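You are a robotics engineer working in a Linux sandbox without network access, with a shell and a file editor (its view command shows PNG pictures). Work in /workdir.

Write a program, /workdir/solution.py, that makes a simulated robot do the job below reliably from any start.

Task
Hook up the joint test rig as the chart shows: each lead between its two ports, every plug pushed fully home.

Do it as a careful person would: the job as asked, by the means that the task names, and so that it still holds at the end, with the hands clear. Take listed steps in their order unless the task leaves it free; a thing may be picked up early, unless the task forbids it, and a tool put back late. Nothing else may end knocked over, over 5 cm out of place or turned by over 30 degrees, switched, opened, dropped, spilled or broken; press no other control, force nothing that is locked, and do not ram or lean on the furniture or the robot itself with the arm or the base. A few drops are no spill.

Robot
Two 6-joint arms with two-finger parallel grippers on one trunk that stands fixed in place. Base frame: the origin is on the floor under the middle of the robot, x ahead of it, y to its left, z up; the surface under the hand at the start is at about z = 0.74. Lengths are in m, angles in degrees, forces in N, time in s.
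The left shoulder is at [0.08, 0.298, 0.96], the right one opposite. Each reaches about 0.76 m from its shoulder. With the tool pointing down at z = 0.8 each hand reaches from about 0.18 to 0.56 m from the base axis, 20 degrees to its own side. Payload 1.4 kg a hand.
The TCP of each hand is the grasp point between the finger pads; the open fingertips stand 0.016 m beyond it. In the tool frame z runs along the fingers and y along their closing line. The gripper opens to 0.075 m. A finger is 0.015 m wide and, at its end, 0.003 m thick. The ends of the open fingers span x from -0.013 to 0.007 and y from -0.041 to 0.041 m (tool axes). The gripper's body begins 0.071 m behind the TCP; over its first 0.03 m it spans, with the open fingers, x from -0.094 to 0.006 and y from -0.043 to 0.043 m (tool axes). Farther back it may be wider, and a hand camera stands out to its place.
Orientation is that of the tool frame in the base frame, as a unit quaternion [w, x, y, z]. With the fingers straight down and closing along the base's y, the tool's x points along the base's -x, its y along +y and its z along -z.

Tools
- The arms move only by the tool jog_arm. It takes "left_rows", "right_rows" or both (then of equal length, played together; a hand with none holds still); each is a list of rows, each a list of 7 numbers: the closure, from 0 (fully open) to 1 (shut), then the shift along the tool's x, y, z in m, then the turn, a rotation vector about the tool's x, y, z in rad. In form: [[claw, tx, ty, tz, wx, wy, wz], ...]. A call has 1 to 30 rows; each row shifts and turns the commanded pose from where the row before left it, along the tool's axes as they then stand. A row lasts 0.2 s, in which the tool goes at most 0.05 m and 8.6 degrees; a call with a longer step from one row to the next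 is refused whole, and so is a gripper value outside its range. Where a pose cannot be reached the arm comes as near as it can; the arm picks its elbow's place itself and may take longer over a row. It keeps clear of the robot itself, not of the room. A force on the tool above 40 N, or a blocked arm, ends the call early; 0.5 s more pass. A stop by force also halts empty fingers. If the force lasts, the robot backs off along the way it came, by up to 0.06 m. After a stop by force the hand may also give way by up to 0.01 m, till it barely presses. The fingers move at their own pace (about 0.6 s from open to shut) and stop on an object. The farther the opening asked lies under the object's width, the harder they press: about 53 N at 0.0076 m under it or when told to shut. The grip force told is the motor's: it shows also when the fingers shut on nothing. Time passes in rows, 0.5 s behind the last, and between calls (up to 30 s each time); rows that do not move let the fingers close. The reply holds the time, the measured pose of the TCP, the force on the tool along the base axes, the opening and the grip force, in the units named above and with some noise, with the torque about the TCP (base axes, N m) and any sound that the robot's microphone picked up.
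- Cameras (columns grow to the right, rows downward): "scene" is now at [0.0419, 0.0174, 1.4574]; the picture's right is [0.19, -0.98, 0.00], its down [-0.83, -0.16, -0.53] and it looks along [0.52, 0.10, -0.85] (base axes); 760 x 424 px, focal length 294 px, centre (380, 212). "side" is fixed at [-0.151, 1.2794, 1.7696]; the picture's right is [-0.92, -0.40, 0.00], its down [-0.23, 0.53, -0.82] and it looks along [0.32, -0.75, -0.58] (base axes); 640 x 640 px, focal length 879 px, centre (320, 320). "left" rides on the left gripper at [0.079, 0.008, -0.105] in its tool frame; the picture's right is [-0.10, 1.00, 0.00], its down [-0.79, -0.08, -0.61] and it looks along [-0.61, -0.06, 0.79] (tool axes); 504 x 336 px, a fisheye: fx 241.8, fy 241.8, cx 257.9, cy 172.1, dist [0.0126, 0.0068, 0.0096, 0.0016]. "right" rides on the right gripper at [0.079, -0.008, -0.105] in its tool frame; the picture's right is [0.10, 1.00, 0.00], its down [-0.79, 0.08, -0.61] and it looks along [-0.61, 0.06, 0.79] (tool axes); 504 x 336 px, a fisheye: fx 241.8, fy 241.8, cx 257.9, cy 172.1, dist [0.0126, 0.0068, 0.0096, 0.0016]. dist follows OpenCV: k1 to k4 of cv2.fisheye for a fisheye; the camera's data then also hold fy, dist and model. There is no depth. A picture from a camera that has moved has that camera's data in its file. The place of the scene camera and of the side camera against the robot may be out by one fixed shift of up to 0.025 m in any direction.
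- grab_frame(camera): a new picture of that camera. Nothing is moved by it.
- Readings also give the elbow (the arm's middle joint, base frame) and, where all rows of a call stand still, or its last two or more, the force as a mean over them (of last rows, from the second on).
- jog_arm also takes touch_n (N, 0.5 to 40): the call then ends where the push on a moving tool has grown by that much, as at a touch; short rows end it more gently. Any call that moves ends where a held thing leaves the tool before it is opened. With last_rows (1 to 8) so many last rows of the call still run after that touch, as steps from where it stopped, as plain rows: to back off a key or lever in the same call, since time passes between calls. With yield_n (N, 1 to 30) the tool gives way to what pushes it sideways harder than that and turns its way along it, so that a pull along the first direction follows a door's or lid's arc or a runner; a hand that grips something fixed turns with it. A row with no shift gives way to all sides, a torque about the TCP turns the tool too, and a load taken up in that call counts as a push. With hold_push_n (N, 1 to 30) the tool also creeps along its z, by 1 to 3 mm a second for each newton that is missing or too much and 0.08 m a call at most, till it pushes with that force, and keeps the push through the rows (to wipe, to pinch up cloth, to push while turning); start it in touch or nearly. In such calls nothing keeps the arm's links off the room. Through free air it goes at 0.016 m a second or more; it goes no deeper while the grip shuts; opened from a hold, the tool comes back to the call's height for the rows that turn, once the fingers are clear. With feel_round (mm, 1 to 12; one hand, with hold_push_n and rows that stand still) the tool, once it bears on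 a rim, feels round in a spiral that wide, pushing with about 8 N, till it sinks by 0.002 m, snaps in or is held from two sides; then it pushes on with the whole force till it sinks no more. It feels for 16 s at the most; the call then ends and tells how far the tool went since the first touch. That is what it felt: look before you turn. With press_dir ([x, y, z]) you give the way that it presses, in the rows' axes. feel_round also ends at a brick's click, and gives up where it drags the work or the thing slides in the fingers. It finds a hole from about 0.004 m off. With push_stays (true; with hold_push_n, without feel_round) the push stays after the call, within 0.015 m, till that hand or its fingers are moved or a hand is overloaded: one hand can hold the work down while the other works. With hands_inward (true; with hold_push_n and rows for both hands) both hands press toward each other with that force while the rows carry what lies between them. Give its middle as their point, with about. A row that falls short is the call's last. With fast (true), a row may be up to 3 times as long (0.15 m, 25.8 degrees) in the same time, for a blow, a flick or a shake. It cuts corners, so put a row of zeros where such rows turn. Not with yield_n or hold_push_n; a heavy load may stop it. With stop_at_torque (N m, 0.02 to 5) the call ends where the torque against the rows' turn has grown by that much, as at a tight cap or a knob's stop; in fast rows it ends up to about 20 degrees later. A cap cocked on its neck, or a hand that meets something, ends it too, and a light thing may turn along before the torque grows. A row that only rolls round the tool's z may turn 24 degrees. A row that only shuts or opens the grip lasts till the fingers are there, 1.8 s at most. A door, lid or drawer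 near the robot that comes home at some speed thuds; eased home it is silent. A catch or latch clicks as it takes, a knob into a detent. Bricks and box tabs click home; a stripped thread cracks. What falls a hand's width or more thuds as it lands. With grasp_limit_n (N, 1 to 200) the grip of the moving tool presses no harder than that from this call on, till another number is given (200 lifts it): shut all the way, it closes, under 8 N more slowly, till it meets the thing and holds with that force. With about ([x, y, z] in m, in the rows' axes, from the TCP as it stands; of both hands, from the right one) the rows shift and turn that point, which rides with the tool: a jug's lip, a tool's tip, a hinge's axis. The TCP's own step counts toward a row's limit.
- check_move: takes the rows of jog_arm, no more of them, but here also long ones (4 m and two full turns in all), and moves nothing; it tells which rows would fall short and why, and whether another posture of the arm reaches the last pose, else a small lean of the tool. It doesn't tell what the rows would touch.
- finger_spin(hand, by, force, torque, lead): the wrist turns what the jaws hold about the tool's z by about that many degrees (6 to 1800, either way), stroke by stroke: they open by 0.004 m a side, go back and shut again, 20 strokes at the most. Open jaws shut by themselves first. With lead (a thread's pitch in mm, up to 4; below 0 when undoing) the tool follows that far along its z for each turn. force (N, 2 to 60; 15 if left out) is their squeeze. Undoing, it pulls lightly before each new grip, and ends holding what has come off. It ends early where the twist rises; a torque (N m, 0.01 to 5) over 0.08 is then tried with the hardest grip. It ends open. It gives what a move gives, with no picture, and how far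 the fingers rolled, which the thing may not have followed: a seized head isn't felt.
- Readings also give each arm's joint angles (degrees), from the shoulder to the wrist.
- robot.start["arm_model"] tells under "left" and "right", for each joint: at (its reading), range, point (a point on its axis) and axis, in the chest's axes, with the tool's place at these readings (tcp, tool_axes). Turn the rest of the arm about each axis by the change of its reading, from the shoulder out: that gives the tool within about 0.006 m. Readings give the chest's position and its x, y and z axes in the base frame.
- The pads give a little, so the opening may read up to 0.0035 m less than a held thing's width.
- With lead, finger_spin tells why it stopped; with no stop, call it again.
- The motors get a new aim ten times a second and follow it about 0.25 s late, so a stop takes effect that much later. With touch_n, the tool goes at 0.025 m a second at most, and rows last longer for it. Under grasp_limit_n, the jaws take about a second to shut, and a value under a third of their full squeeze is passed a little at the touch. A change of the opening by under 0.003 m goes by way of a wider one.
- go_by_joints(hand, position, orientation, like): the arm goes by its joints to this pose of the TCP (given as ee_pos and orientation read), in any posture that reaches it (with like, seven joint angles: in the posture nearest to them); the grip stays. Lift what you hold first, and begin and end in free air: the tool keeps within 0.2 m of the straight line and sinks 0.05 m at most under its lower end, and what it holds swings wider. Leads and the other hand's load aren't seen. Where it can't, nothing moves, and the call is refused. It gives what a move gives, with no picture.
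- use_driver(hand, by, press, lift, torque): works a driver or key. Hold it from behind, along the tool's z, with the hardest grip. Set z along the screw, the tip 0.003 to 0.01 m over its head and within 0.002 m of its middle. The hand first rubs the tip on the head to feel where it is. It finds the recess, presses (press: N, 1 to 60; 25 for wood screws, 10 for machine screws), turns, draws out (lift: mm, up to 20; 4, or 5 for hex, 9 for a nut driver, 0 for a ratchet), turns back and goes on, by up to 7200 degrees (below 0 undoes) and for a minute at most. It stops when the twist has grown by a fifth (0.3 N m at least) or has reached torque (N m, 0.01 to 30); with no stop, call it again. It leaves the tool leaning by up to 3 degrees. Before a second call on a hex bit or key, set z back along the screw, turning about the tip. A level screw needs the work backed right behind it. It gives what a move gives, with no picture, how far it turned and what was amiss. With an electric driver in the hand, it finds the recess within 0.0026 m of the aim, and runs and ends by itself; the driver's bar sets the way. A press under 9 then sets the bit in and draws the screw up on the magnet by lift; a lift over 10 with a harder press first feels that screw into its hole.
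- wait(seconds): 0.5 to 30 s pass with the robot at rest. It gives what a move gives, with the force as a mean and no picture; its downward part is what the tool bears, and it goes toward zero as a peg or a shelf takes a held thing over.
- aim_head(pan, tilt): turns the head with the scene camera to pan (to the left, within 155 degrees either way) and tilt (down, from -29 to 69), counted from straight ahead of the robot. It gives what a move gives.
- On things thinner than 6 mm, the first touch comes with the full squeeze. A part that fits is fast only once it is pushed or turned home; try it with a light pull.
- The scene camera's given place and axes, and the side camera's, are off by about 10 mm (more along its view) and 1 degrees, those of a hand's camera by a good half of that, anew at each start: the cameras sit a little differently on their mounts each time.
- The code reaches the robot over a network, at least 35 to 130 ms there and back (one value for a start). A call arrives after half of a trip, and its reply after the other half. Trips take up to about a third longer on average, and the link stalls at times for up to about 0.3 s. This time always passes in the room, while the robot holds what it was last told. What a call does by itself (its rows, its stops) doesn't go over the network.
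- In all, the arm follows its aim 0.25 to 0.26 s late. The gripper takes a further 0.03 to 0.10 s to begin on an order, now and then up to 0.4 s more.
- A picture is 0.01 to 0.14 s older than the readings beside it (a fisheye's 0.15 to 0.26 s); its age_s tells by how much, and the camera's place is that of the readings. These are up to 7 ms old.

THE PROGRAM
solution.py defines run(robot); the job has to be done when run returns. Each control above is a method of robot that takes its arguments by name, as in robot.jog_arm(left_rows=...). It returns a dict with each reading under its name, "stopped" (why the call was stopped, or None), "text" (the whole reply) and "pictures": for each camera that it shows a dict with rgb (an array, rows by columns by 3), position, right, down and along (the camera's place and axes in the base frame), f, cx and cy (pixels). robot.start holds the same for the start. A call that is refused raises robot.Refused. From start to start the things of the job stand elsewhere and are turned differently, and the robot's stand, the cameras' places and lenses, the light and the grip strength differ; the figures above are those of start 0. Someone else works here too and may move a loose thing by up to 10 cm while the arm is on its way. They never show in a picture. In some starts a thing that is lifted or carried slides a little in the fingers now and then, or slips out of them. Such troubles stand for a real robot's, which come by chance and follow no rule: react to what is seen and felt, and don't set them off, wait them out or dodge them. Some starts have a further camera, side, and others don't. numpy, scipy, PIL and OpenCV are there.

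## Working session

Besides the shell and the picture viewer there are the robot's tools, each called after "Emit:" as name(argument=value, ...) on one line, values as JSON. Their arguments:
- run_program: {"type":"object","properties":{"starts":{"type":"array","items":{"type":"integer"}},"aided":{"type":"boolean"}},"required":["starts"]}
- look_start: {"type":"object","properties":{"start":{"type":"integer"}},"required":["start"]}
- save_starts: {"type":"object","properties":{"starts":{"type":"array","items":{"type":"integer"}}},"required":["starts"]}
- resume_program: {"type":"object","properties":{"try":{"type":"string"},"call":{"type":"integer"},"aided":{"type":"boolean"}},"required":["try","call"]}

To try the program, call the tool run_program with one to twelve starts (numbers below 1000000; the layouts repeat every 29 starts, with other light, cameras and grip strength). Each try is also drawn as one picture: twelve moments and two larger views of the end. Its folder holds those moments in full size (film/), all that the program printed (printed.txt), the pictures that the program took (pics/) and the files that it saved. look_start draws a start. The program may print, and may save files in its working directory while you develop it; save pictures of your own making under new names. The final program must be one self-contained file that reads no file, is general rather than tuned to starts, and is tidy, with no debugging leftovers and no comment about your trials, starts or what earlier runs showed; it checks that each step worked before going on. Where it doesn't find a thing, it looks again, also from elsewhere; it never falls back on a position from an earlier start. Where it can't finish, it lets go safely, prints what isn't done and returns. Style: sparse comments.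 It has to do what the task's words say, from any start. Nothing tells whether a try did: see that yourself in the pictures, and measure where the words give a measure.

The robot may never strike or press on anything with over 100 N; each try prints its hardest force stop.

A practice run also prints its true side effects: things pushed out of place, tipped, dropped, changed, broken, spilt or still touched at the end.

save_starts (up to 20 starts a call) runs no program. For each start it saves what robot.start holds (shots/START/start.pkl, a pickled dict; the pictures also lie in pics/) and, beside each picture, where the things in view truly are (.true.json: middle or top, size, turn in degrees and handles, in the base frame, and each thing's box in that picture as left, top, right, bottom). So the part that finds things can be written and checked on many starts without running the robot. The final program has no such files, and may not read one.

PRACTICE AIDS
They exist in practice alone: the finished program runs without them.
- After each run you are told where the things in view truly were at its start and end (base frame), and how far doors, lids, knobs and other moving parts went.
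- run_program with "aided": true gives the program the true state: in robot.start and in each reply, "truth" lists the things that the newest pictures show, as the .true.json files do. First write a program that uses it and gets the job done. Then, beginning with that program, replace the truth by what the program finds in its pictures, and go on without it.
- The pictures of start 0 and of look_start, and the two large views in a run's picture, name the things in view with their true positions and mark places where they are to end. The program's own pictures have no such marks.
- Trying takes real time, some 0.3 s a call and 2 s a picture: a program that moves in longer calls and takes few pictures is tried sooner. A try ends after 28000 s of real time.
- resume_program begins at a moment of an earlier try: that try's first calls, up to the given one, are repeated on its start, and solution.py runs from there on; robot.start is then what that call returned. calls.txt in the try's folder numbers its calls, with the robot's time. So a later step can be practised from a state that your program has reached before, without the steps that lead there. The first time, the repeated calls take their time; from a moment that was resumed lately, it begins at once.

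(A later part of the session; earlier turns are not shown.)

Emit:
run_program(starts=[49,50,52,53,54,56,57,80,62,109])

```text
start 49: the program ran to its end; ended at 1307 s after 669 calls; force stops 0; side effects: none; picture: runs/026_start49/film.png
truly, at the start (base frame, m): orange lead middle [0.333, 0.184, 0.747]; orange plug middle [0.469, 0.182, 0.749], turned -110.0 degrees; orange plug middle [0.44, 0.109, 0.748], turned -104.0 degrees; green lead middle [0.291, 0.004, 0.745]; green plug middle [0.419, 0.041, 0.748], turned -91.0 degrees; green plug middle [0.416, -0.046, 0.749], turned -95.0 degrees; grey lead middle [0.366, 0.209, 0.745]; grey plug middle [0.455, 0.309, 0.748], turned -57.0 degrees; grey plug middle [0.494, 0.239, 0.748], turned -58.0 degrees; yellow lead middle [0.367, -0.024, 0.744]; yellow plug middle [0.499, -0.028, 0.748], turned -110.0 degrees; yellow plug middle [0.472, -0.103, 0.748], turned -107.0 degrees; blue lead middle [0.363, 0.111, 0.745]; blue plug middle [0.485, 0.146, 0.749], turned -94.0 degrees; blue plug middle [0.492, 0.068, 0.748], turned -92.0 degrees; manifold middle [0.308, -0.348, 0.746], turned -80.0 degrees
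truly, at the end (base frame, m): orange lead middle [0.413, 0.283, 0.758]; orange plug middle [0.533, 0.374, 0.775], turned -89.0 degrees; orange plug middle [0.534, 0.197, 0.775], turned -89.0 degrees; green lead middle [0.412, 0.24, 0.762]; green plug middle [0.533, 0.328, 0.775], turned -88.0 degrees; green plug middle [0.533, 0.153, 0.775], turned -91.0 degrees; grey lead middle [0.409, 0.218, 0.764]; grey plug middle [0.532, 0.284, 0.775], turned -89.0 degrees; grey plug middle [0.524, 0.194, 0.802], turned -71.0 degrees; yellow lead middle [0.41, -0.002, 0.758]; yellow plug middle [0.533, 0.065, 0.775], turned -90.0 degrees; yellow plug middle [0.533, -0.071, 0.776], turned -91.0 degrees; blue lead middle [0.415, -0.075, 0.756]; blue plug middle [0.533, 0.02, 0.775], turned -89.0 degrees; blue plug middle [0.533, -0.171, 0.775], turned -90.0 degrees; coupling middle [0.308, -0.468, 0.749], turned -70.0 degrees
seated all ten; forced re-push follows
Not done: grey lead at BRAKE, grey lead at X3

start 50: the program ran to its end; ended at 1365 s after 706 calls; force stops 1, the hardest at 40 N; side effects: none; picture: runs/026_start50/film.png
truly, at the start (base frame, m): orange lead middle [0.358, 0.103, 0.744]; orange plug middle [0.489, 0.124, 0.748], turned -98.0 degrees; orange plug middle [0.478, 0.045, 0.748], turned -98.0 degrees; green lead middle [0.273, -0.083, 0.745]; green plug middle [0.398, -0.069, 0.749], turned -104.0 degrees; green plug middle [0.399, -0.133, 0.748], turned -94.0 degrees; grey lead middle [0.327, 0.237, 0.744]; grey plug middle [0.46, 0.244, 0.748], turned -104.0 degrees; grey plug middle [0.44, 0.167, 0.748], turned -104.0 degrees; yellow lead middle [0.29, -0.335, 0.744]; yellow plug middle [0.398, -0.258, 0.748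], turned -72.0 degrees; yellow plug middle [0.422, -0.335, 0.748], turned -72.0 degrees; blue lead middle [0.368, -0.07, 0.744]; blue plug middle [0.483, -0.017, 0.748], turned -89.0 degrees; blue plug middle [0.503, -0.096, 0.748], turned -83.0 degrees; teal t-shirt middle [0.244, 0.553, 0.773]
truly, at the end (base frame, m): orange lead middle [0.412, 0.136, 0.763]; orange plug middle [0.534, 0.224, 0.775], turned -90.0 degrees; orange plug middle [0.534, 0.047, 0.775], turned -90.0 degrees; green lead middle [0.412, 0.091, 0.76]; green plug middle [0.533, 0.179, 0.775], turned -89.0 degrees; green plug middle [0.533, 0.003, 0.774], turned -91.0 degrees; grey lead middle [0.407, 0.11, 0.766]; grey plug middle [0.531, 0.134, 0.774], turned -91.0 degrees; grey plug middle [0.509, 0.151, 0.754], turned -72.0 degrees; yellow lead middle [0.41, -0.154, 0.757]; yellow plug middle [0.533, -0.085, 0.775], turned -90.0 degrees; yellow plug middle [0.533, -0.221, 0.775], turned -90.0 degrees; blue lead middle [0.415, -0.222, 0.756]; blue plug middle [0.533, -0.129, 0.775], turned -90.0 degrees; blue plug middle [0.533, -0.321, 0.775], turned -90.0 degrees; teal t-shirt middle [0.244, 0.553, 0.773]
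seated all ten; forced re-push follows
Not done: grey lead at BRAKE, grey lead at X3

start 52: the program ran to its end; ended at 1140 s after 611 calls; force stops 0; side effects: none; picture: runs/026_start52/film.png
truly, at the start (base frame, m): orange lead middle [0.257, 0.098, 0.745]; orange plug middle [0.382, 0.138, 0.748], turned -90.0 degrees; orange plug middle [0.387, 0.057, 0.749], turned -92.0 degrees; green lead middle [0.33, -0.104, 0.744]; green plug middle [0.439, -0.029, 0.748], turned -73.0 degrees; green plug middle [0.462, -0.105, 0.748], turned -73.0 degrees; grey lead middle [0.363, 0.356, 0.744]; grey plug middle [0.495, 0.37, 0.748], turned -101.0 degrees; grey plug middle [0.479, 0.292, 0.748], turned -101.0 degrees; yellow lead middle [0.347, -0.222, 0.744]; yellow plug middle [0.465, -0.161, 0.748], turned -80.0 degrees; yellow plug middle [0.479, -0.239, 0.748], turned -80.0 degrees; blue lead middle [0.332, 0.083, 0.744]; blue plug middle [0.468, 0.1, 0.748], turned -102.0 degrees; blue plug middle [0.444, 0.019, 0.748], turned -97.0 degrees; manifold middle [0.308, -0.398, 0.746], turned -80.0 degrees
truly, at the end (base frame, m): orange lead middle [0.413, 0.235, 0.756]; orange plug middle [0.534, 0.324, 0.775], turned -89.0 degrees; orange plug middle [0.534, 0.147, 0.775], turned -90.0 degrees; green lead middle [0.412, 0.19, 0.759]; green plug middle [0.533, 0.278, 0.774], turned -89.0 degrees; green plug middle [0.533, 0.103, 0.775], turned -90.0 degrees; grey lead middle [0.413, 0.147, 0.757]; grey plug middle [0.533, 0.234, 0.775], turned -90.0 degrees; grey plug middle [0.533, 0.059, 0.775], turned -90.0 degrees; yellow lead middle [0.411, -0.051, 0.759]; yellow plug middle [0.533, 0.015, 0.775], turned -89.0 degrees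; yellow plug middle [0.533, -0.121, 0.775], turned -90.0 degrees; blue lead middle [0.415, -0.124, 0.756]; blue plug middle [0.533, -0.029, 0.775], turned -90.0 degrees; blue plug middle [0.533, -0.221, 0.775], turned -89.0 degrees; manifold middle [0.308, -0.398, 0.746], turned -80.0 degrees
seated all ten; forced re-push follows
All ten plugs are home.

start 53: the program ran to its end; ended at 1159 s after 581 calls; force stops 0; side effects: none; picture: runs/026_start53/film.png
truly, at the start (base frame, m): orange lead middle [0.304, 0.093, 0.745]; orange plug middle [0.418, 0.167, 0.748], turned -72.0 degrees; orange plug middle [0.433, 0.096, 0.748], turned -71.0 degrees; green lead middle [0.295, -0.083, 0.745]; green plug middle [0.423, -0.086, 0.749], turned -110.0 degrees; green plug middle [0.406, -0.165, 0.748], turned -111.0 degrees; grey lead middle [0.352, 0.257, 0.744]; grey plug middle [0.466, 0.326, 0.748], turned -76.0 degrees; grey plug middle [0.484, 0.248, 0.748], turned -76.0 degrees; yellow lead middle [0.365, -0.32, 0.744]; yellow plug middle [0.478, -0.25, 0.748], turned -76.0 degrees; yellow plug middle [0.497, -0.328, 0.748], turned -76.0 degrees; blue lead middle [0.292, 0.005, 0.745]; blue plug middle [0.423, 0.031, 0.748], turned -92.0 degrees; blue plug middle [0.413, -0.029, 0.748], turned -88.0 degrees; teal t-shirt middle [0.244, 0.603, 0.773]
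truly, at the end (base frame, m): orange lead middle [0.413, 0.185, 0.756]; orange plug middle [0.534, 0.274, 0.775], turned -90.0 degrees; orange plug middle [0.534, 0.097, 0.774], turned -90.0 degrees; green lead middle [0.412, 0.141, 0.758]; green plug middle [0.533, 0.229, 0.774], turned -89.0 degrees; green plug middle [0.533, 0.053, 0.774], turned -90.0 degrees; grey lead middle [0.413, 0.097, 0.757]; grey plug middle [0.533, 0.184, 0.775], turned -90.0 degrees; grey plug middle [0.533, 0.009, 0.775], turned -90.0 degrees; yellow lead middle [0.411, -0.065, 0.762]; yellow plug middle [0.532, -0.035, 0.774], turned -90.0 degrees; yellow plug middle [0.515, -0.015, 0.774], turned -52.0 degrees; blue lead middle [0.415, -0.174, 0.757]; blue plug middle [0.533, -0.079, 0.775], turned -90.0 degrees; blue plug middle [0.533, -0.271, 0.775], turned -91.0 degrees; manifold middle [0.308, -0.448, 0.746], turned -80.0 degrees
seated all ten; forced re-push follows
Not done: yellow lead at X4, yellow lead at STOP

start 54: the program ran to its end; ended at 2015 s after 1062 calls; force stops 1, the hardest at 40 N; side effects: none; picture: runs/026_start54/film.png
truly, at the start (base frame, m): orange lead middle [0.373, 0.223, 0.746]; orange plug middle [0.507, 0.211, 0.749], turned -110.0 degrees; orange plug middle [0.474, 0.139, 0.748], turned -112.0 degrees; green lead middle [0.353, -0.079, 0.744]; green plug middle [0.474, -0.025, 0.748], turned -83.0 degrees; green plug middle [0.483, -0.105, 0.748], turned -83.0 degrees; grey lead middle [0.367, 0.268, 0.744]; grey plug middle [0.46, 0.365, 0.748], turned -61.0 degrees; grey plug middle [0.495, 0.291, 0.748], turned -62.0 degrees; yellow lead middle [0.362, -0.254, 0.744]; yellow plug middle [0.458,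 -0.162, 0.748], turned -64.0 degrees; yellow plug middle [0.493, -0.234, 0.748], turned -64.0 degrees; blue lead middle [0.361, 0.024, 0.744]; blue plug middle [0.468, 0.102, 0.748], turned -73.0 degrees; blue plug middle [0.494, 0.029, 0.748], turned -70.0 degrees; manifold middle [0.308, -0.398, 0.746], turned -80.0 degrees
truly, at the end (base frame, m): orange lead middle [0.413, 0.238, 0.761]; orange plug middle [0.534, 0.324, 0.775], turned -90.0 degrees; orange plug middle [0.534, 0.147, 0.775], turned -91.0 degrees; green lead middle [0.413, 0.194, 0.757]; green plug middle [0.533, 0.279, 0.775], turned -91.0 degrees; green plug middle [0.533, 0.103, 0.775], turned -92.0 degrees; grey lead middle [0.425, 0.174, 0.783]; grey plug middle [0.533, 0.234, 0.775], turned 33.0 degrees; grey plug middle [0.533, 0.058, 0.775], turned -89.0 degrees; yellow lead middle [0.41, -0.052, 0.756]; yellow plug middle [0.533, 0.015, 0.775], turned -90.0 degrees; yellow plug middle [0.533, -0.121, 0.775], turned -90.0 degrees; blue lead middle [0.415, -0.125, 0.757]; blue plug middle [0.533, -0.029, 0.775], turned -91.0 degrees; blue plug middle [0.533, -0.221, 0.775], turned -91.0 degrees; manifold middle [0.308, -0.398, 0.746], turned -80.0 degrees
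seated all ten; forced re-push follows
All ten plugs are home.

start 56: the program ran to its end; ended at 1450 s after 761 calls; force stops 1, the hardest at 40 N; side effects: none; picture: runs/026_start56/film.png
truly, at the start (base frame, m): orange lead middle [0.316, 0.187, 0.744]; orange plug middle [0.447, 0.162, 0.748], turned -118.0 degrees; orange plug middle [0.409, 0.091, 0.748], turned -118.0 degrees; green lead middle [0.322, -0.073, 0.745]; green plug middle [0.444, -0.102, 0.749], turned -123.0 degrees; green plug middle [0.423, -0.163, 0.748], turned -115.0 degrees; grey lead middle [0.351, 0.322, 0.744]; grey plug middle [0.482, 0.303, 0.748], turned -116.0 degrees; grey plug middle [0.447, 0.231, 0.748], turned -116.0 degrees; yellow lead middle [0.357, -0.227, 0.744]; yellow plug middle [0.487, -0.18, 0.748], turned -96.0 degrees; yellow plug middle [0.475, -0.258, 0.748], turned -98.0 degrees; blue lead middle [0.344, 0.001, 0.745]; blue plug middle [0.468, 0.034, 0.748], turned -91.0 degrees; blue plug middle [0.472, -0.031, 0.748], turned -89.0 degrees; manifold middle [0.308, -0.448, 0.746], turned -80.0 degrees
truly, at the end (base frame, m): orange lead middle [0.414, 0.183, 0.756]; orange plug middle [0.534, 0.274, 0.775], turned -90.0 degrees; orange plug middle [0.534, 0.097, 0.775], turned -90.0 degrees; green lead middle [0.412, 0.14, 0.759]; green plug middle [0.533, 0.228, 0.775], turned -88.0 degrees; green plug middle [0.533, 0.053, 0.774], turned -89.0 degrees; grey lead middle [0.413, 0.099, 0.757]; grey plug middle [0.533, 0.184, 0.775], turned -90.0 degrees; grey plug middle [0.533, 0.009, 0.775], turned -92.0 degrees; yellow lead middle [0.415, -0.129, 0.764]; yellow plug middle [0.533, -0.036, 0.775], turned -89.0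 degrees; yellow plug middle [0.533, -0.171, 0.775], turned -90.0 degrees; blue lead middle [0.415, -0.186, 0.763]; blue plug middle [0.529, -0.141, 0.801], turned -115.0 degrees; blue plug middle [0.532, -0.271, 0.775], turned -91.0 degrees; manifold middle [0.308, -0.448, 0.746], turned -80.0 degrees
seated all ten; forced re-push follows
Not done: blue lead at X5, blue lead at SUPPLY

start 57: the program ran to its end; ended at 1007 s after 525 calls; force stops 0; side effects: none; picture: runs/026_start57/film.png
truly, at the start (base frame, m): orange lead middle [0.315, 0.163, 0.745]; orange plug middle [0.45, 0.174, 0.748], turned -102.0 degrees; orange plug middle [0.428, 0.092, 0.748], turned -105.0 degrees; green lead middle [0.291, -0.148, 0.744]; green plug middle [0.405, -0.08, 0.748], turned -77.0 degrees; green plug middle [0.424, -0.158, 0.748], turned -77.0 degrees; grey lead middle [0.292, 0.266, 0.744]; grey plug middle [0.413, 0.32, 0.748], turned -83.0 degrees; grey plug middle [0.422, 0.241, 0.748], turned -83.0 degrees; yellow lead middle [0.35, -0.258, 0.744]; yellow plug middle [0.475, -0.213, 0.748], turned -88.0 degrees; yellow plug middle [0.478, -0.293, 0.748], turned -88.0 degrees; blue lead middle [0.355, 0.092, 0.744]; blue plug middle [0.481, 0.135, 0.748], turned -90.0 degrees; blue plug middle [0.481, 0.055, 0.748], turned -89.0 degrees; manifold middle [0.308, -0.448, 0.746], turned -80.0 degrees
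truly, at the end (base frame, m): orange lead middle [0.413, 0.186, 0.756]; orange plug middle [0.534, 0.274, 0.775], turned -90.0 degrees; orange plug middle [0.534, 0.097, 0.774], turned -90.0 degrees; green lead middle [0.413, 0.142, 0.758]; green plug middle [0.533, 0.229, 0.775], turned -90.0 degrees; green plug middle [0.533, 0.053, 0.774], turned -90.0 degrees; grey lead middle [0.413, 0.099, 0.757]; grey plug middle [0.533, 0.184, 0.774], turned -90.0 degrees; grey plug middle [0.533, 0.009, 0.775], turned -90.0 degrees; yellow lead middle [0.41, -0.104, 0.757]; yellow plug middle [0.533, -0.035, 0.775], turned -90.0 degrees; yellow plug middle [0.533, -0.171, 0.775], turned -90.0 degrees; blue lead middle [0.415, -0.174, 0.757]; blue plug middle [0.533, -0.079, 0.775], turned -90.0 degrees; blue plug middle [0.533, -0.271, 0.775], turned -90.0 degrees; manifold middle [0.308, -0.448, 0.746], turned -80.0 degrees
seated all ten; forced re-push follows
All ten plugs are home.

start 80: the program ran to its end; ended at 1180 s after 621 calls; force stops 0; side effects: none; picture: runs/026_start80/film.png
truly, at the start (base frame, m): orange lead middle [0.317, 0.157, 0.745]; orange plug middle [0.448, 0.182, 0.748], turned -96.0 degrees; orange plug middle [0.438, 0.101, 0.748], turned -99.0 degrees; green lead middle [0.356, -0.185, 0.745]; green plug middle [0.449, -0.095, 0.748], turned -63.0 degrees; green plug middle [0.486, -0.155, 0.748], turned -62.0 degrees; grey lead middle [0.337, 0.242, 0.745]; grey plug middle [0.443, 0.322, 0.748], turned -70.0 degrees; grey plug middle [0.47, 0.247, 0.749], turned -72.0 degrees; yellow lead middle [0.321, -0.234, 0.744]; yellow plug middle [0.453, -0.205, 0.749], turned -97.0 degrees; yellow plug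 middle [0.438, -0.304, 0.748], turned -101.0 degrees; blue lead middle [0.341, 0.02, 0.744]; blue plug middle [0.472, 0.041, 0.748], turned -99.0 degrees; blue plug middle [0.46, -0.038, 0.748], turned -99.0 degrees; manifold middle [0.308, -0.448, 0.746], turned -80.0 degrees
truly, at the end (base frame, m): orange lead middle [0.414, 0.186, 0.756]; orange plug middle [0.534, 0.274, 0.775], turned -90.0 degrees; orange plug middle [0.534, 0.097, 0.775], turned -90.0 degrees; green lead middle [0.412, 0.14, 0.76]; green plug middle [0.533, 0.229, 0.775], turned -90.0 degrees; green plug middle [0.533, 0.053, 0.775], turned -90.0 degrees; grey lead middle [0.437, 0.095, 0.762]; grey plug middle [0.533, 0.184, 0.775], turned 91.0 degrees; grey plug middle [0.533, 0.009, 0.775], turned 89.0 degrees; yellow lead middle [0.426, -0.104, 0.763]; yellow plug middle [0.533, -0.035, 0.775], turned 90.0 degrees; yellow plug middle [0.533, -0.171, 0.775], turned 90.0 degrees; blue lead middle [0.415, -0.175, 0.756]; blue plug middle [0.533, -0.079, 0.775], turned -90.0 degrees; blue plug middle [0.533, -0.271, 0.775], turned -90.0 degrees; manifold middle [0.308, -0.448, 0.746], turned -80.0 degrees
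seated all ten; forced re-push follows
All ten plugs are home.

start 62: the program ran to its end; ended at 1485 s after 793 calls; force stops 1, the hardest at 42 N; side effects: none; picture: runs/026_start62/film.png
truly, at the start (base frame, m): orange lead middle [0.355, 0.091, 0.744]; orange plug middle [0.483, 0.118, 0.748], turned -98.0 degrees; orange plug middle [0.48, 0.038, 0.748], turned -98.0 degrees; green lead middle [0.29, -0.117, 0.744]; green plug middle [0.407, -0.052, 0.748], turned -78.0 degrees; green plug middle [0.42, -0.131, 0.748], turned -80.0 degrees; grey lead middle [0.329, 0.252, 0.746]; grey plug middle [0.44, 0.296, 0.75], turned 121.0 degrees; grey plug middle [0.437, 0.194, 0.749], turned 55.0 degrees; yellow lead middle [0.277, -0.215, 0.745]; yellow plug middle [0.409, -0.191, 0.749], turned -96.0 degrees; yellow plug middle [0.396, -0.268, 0.748], turned -97.0 degrees; blue lead middle [0.379, -0.168, 0.745]; blue plug middle [0.467, -0.064, 0.748], turned -68.0 degrees; blue plug middle [0.497, -0.138, 0.748], turned -68.0 degrees; teal t-shirt middle [0.244, 0.553, 0.773]
truly, at the end (base frame, m): orange lead middle [0.413, 0.135, 0.758]; orange plug middle [0.534, 0.224, 0.775], turned -90.0 degrees; orange plug middle [0.534, 0.047, 0.775], turned -90.0 degrees; green lead middle [0.412, 0.09, 0.759]; green plug middle [0.533, 0.179, 0.774], turned -90.0 degrees; green plug middle [0.533, 0.003, 0.775], turned -90.0 degrees; grey lead middle [0.413, 0.05, 0.761]; grey plug middle [0.533, -0.041, 0.774], turned 90.0 degrees; grey plug middle [0.533, 0.134, 0.775], turned 91.0 degrees; yellow lead middle [0.41, -0.156, 0.757]; yellow plug middle [0.533, -0.085, 0.775], turned -90.0 degrees; yellow plug middle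 [0.533, -0.221, 0.775], turned -90.0 degrees; blue lead middle [0.416, -0.237, 0.76]; blue plug middle [0.533, -0.129, 0.775], turned -90.0 degrees; blue plug middle [0.533, -0.321, 0.775], turned -91.0 degrees; teal t-shirt middle [0.244, 0.553, 0.773]
seated all ten; forced re-push follows
All ten plugs are home.

start 109: the program ran to its end; ended at 1240 s after 653 calls; force stops 0; side effects: none; picture: runs/026_start109/film.png
truly, at the start (base frame, m): orange lead middle [0.317, 0.157, 0.745]; orange plug middle [0.448, 0.182, 0.748], turned -96.0 degrees; orange plug middle [0.438, 0.101, 0.748], turned -99.0 degrees; green lead middle [0.356, -0.185, 0.745]; green plug middle [0.449, -0.095, 0.748], turned -63.0 degrees; green plug middle [0.486, -0.155, 0.748], turned -62.0 degrees; grey lead middle [0.337, 0.242, 0.745]; grey plug middle [0.443, 0.322, 0.748], turned -70.0 degrees; grey plug middle [0.47, 0.247, 0.749], turned -72.0 degrees; yellow lead middle [0.321, -0.234, 0.744]; yellow plug middle [0.453, -0.205, 0.749], turned -97.0 degrees; yellow plug middle [0.438, -0.304, 0.748], turned -101.0 degrees; blue lead middle [0.341, 0.02, 0.744]; blue plug middle [0.472, 0.041, 0.748], turned -99.0 degrees; blue plug middle [0.46, -0.038, 0.748], turned -99.0 degrees; manifold middle [0.308, -0.448, 0.746], turned -80.0 degrees
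truly, at the end (base frame, m): orange lead middle [0.413, 0.185, 0.756]; orange plug middle [0.534, 0.274, 0.775], turned -90.0 degrees; orange plug middle [0.534, 0.097, 0.775], turned -90.0 degrees; green lead middle [0.412, 0.142, 0.759]; green plug middle [0.534, 0.229, 0.775], turned -90.0 degrees; green plug middle [0.533, 0.053, 0.775], turned -90.0 degrees; grey lead middle [0.413, 0.096, 0.762]; grey plug middle [0.533, 0.009, 0.775], turned 90.0 degrees; grey plug middle [0.533, 0.184, 0.775], turned 90.0 degrees; yellow lead middle [0.429, -0.103, 0.76]; yellow plug middle [0.533, -0.035, 0.775], turned 91.0 degrees; yellow plug middle [0.533, -0.171, 0.775], turned 90.0 degrees; blue lead middle [0.415, -0.174, 0.758]; blue plug middle [0.533, -0.079, 0.775], turned -90.0 degrees; blue plug middle [0.533, -0.271, 0.775], turned -90.0 degrees; manifold middle [0.308, -0.448, 0.746], turned -80.0 degrees
seated all ten; forced re-push follows
All ten plugs are home.
```

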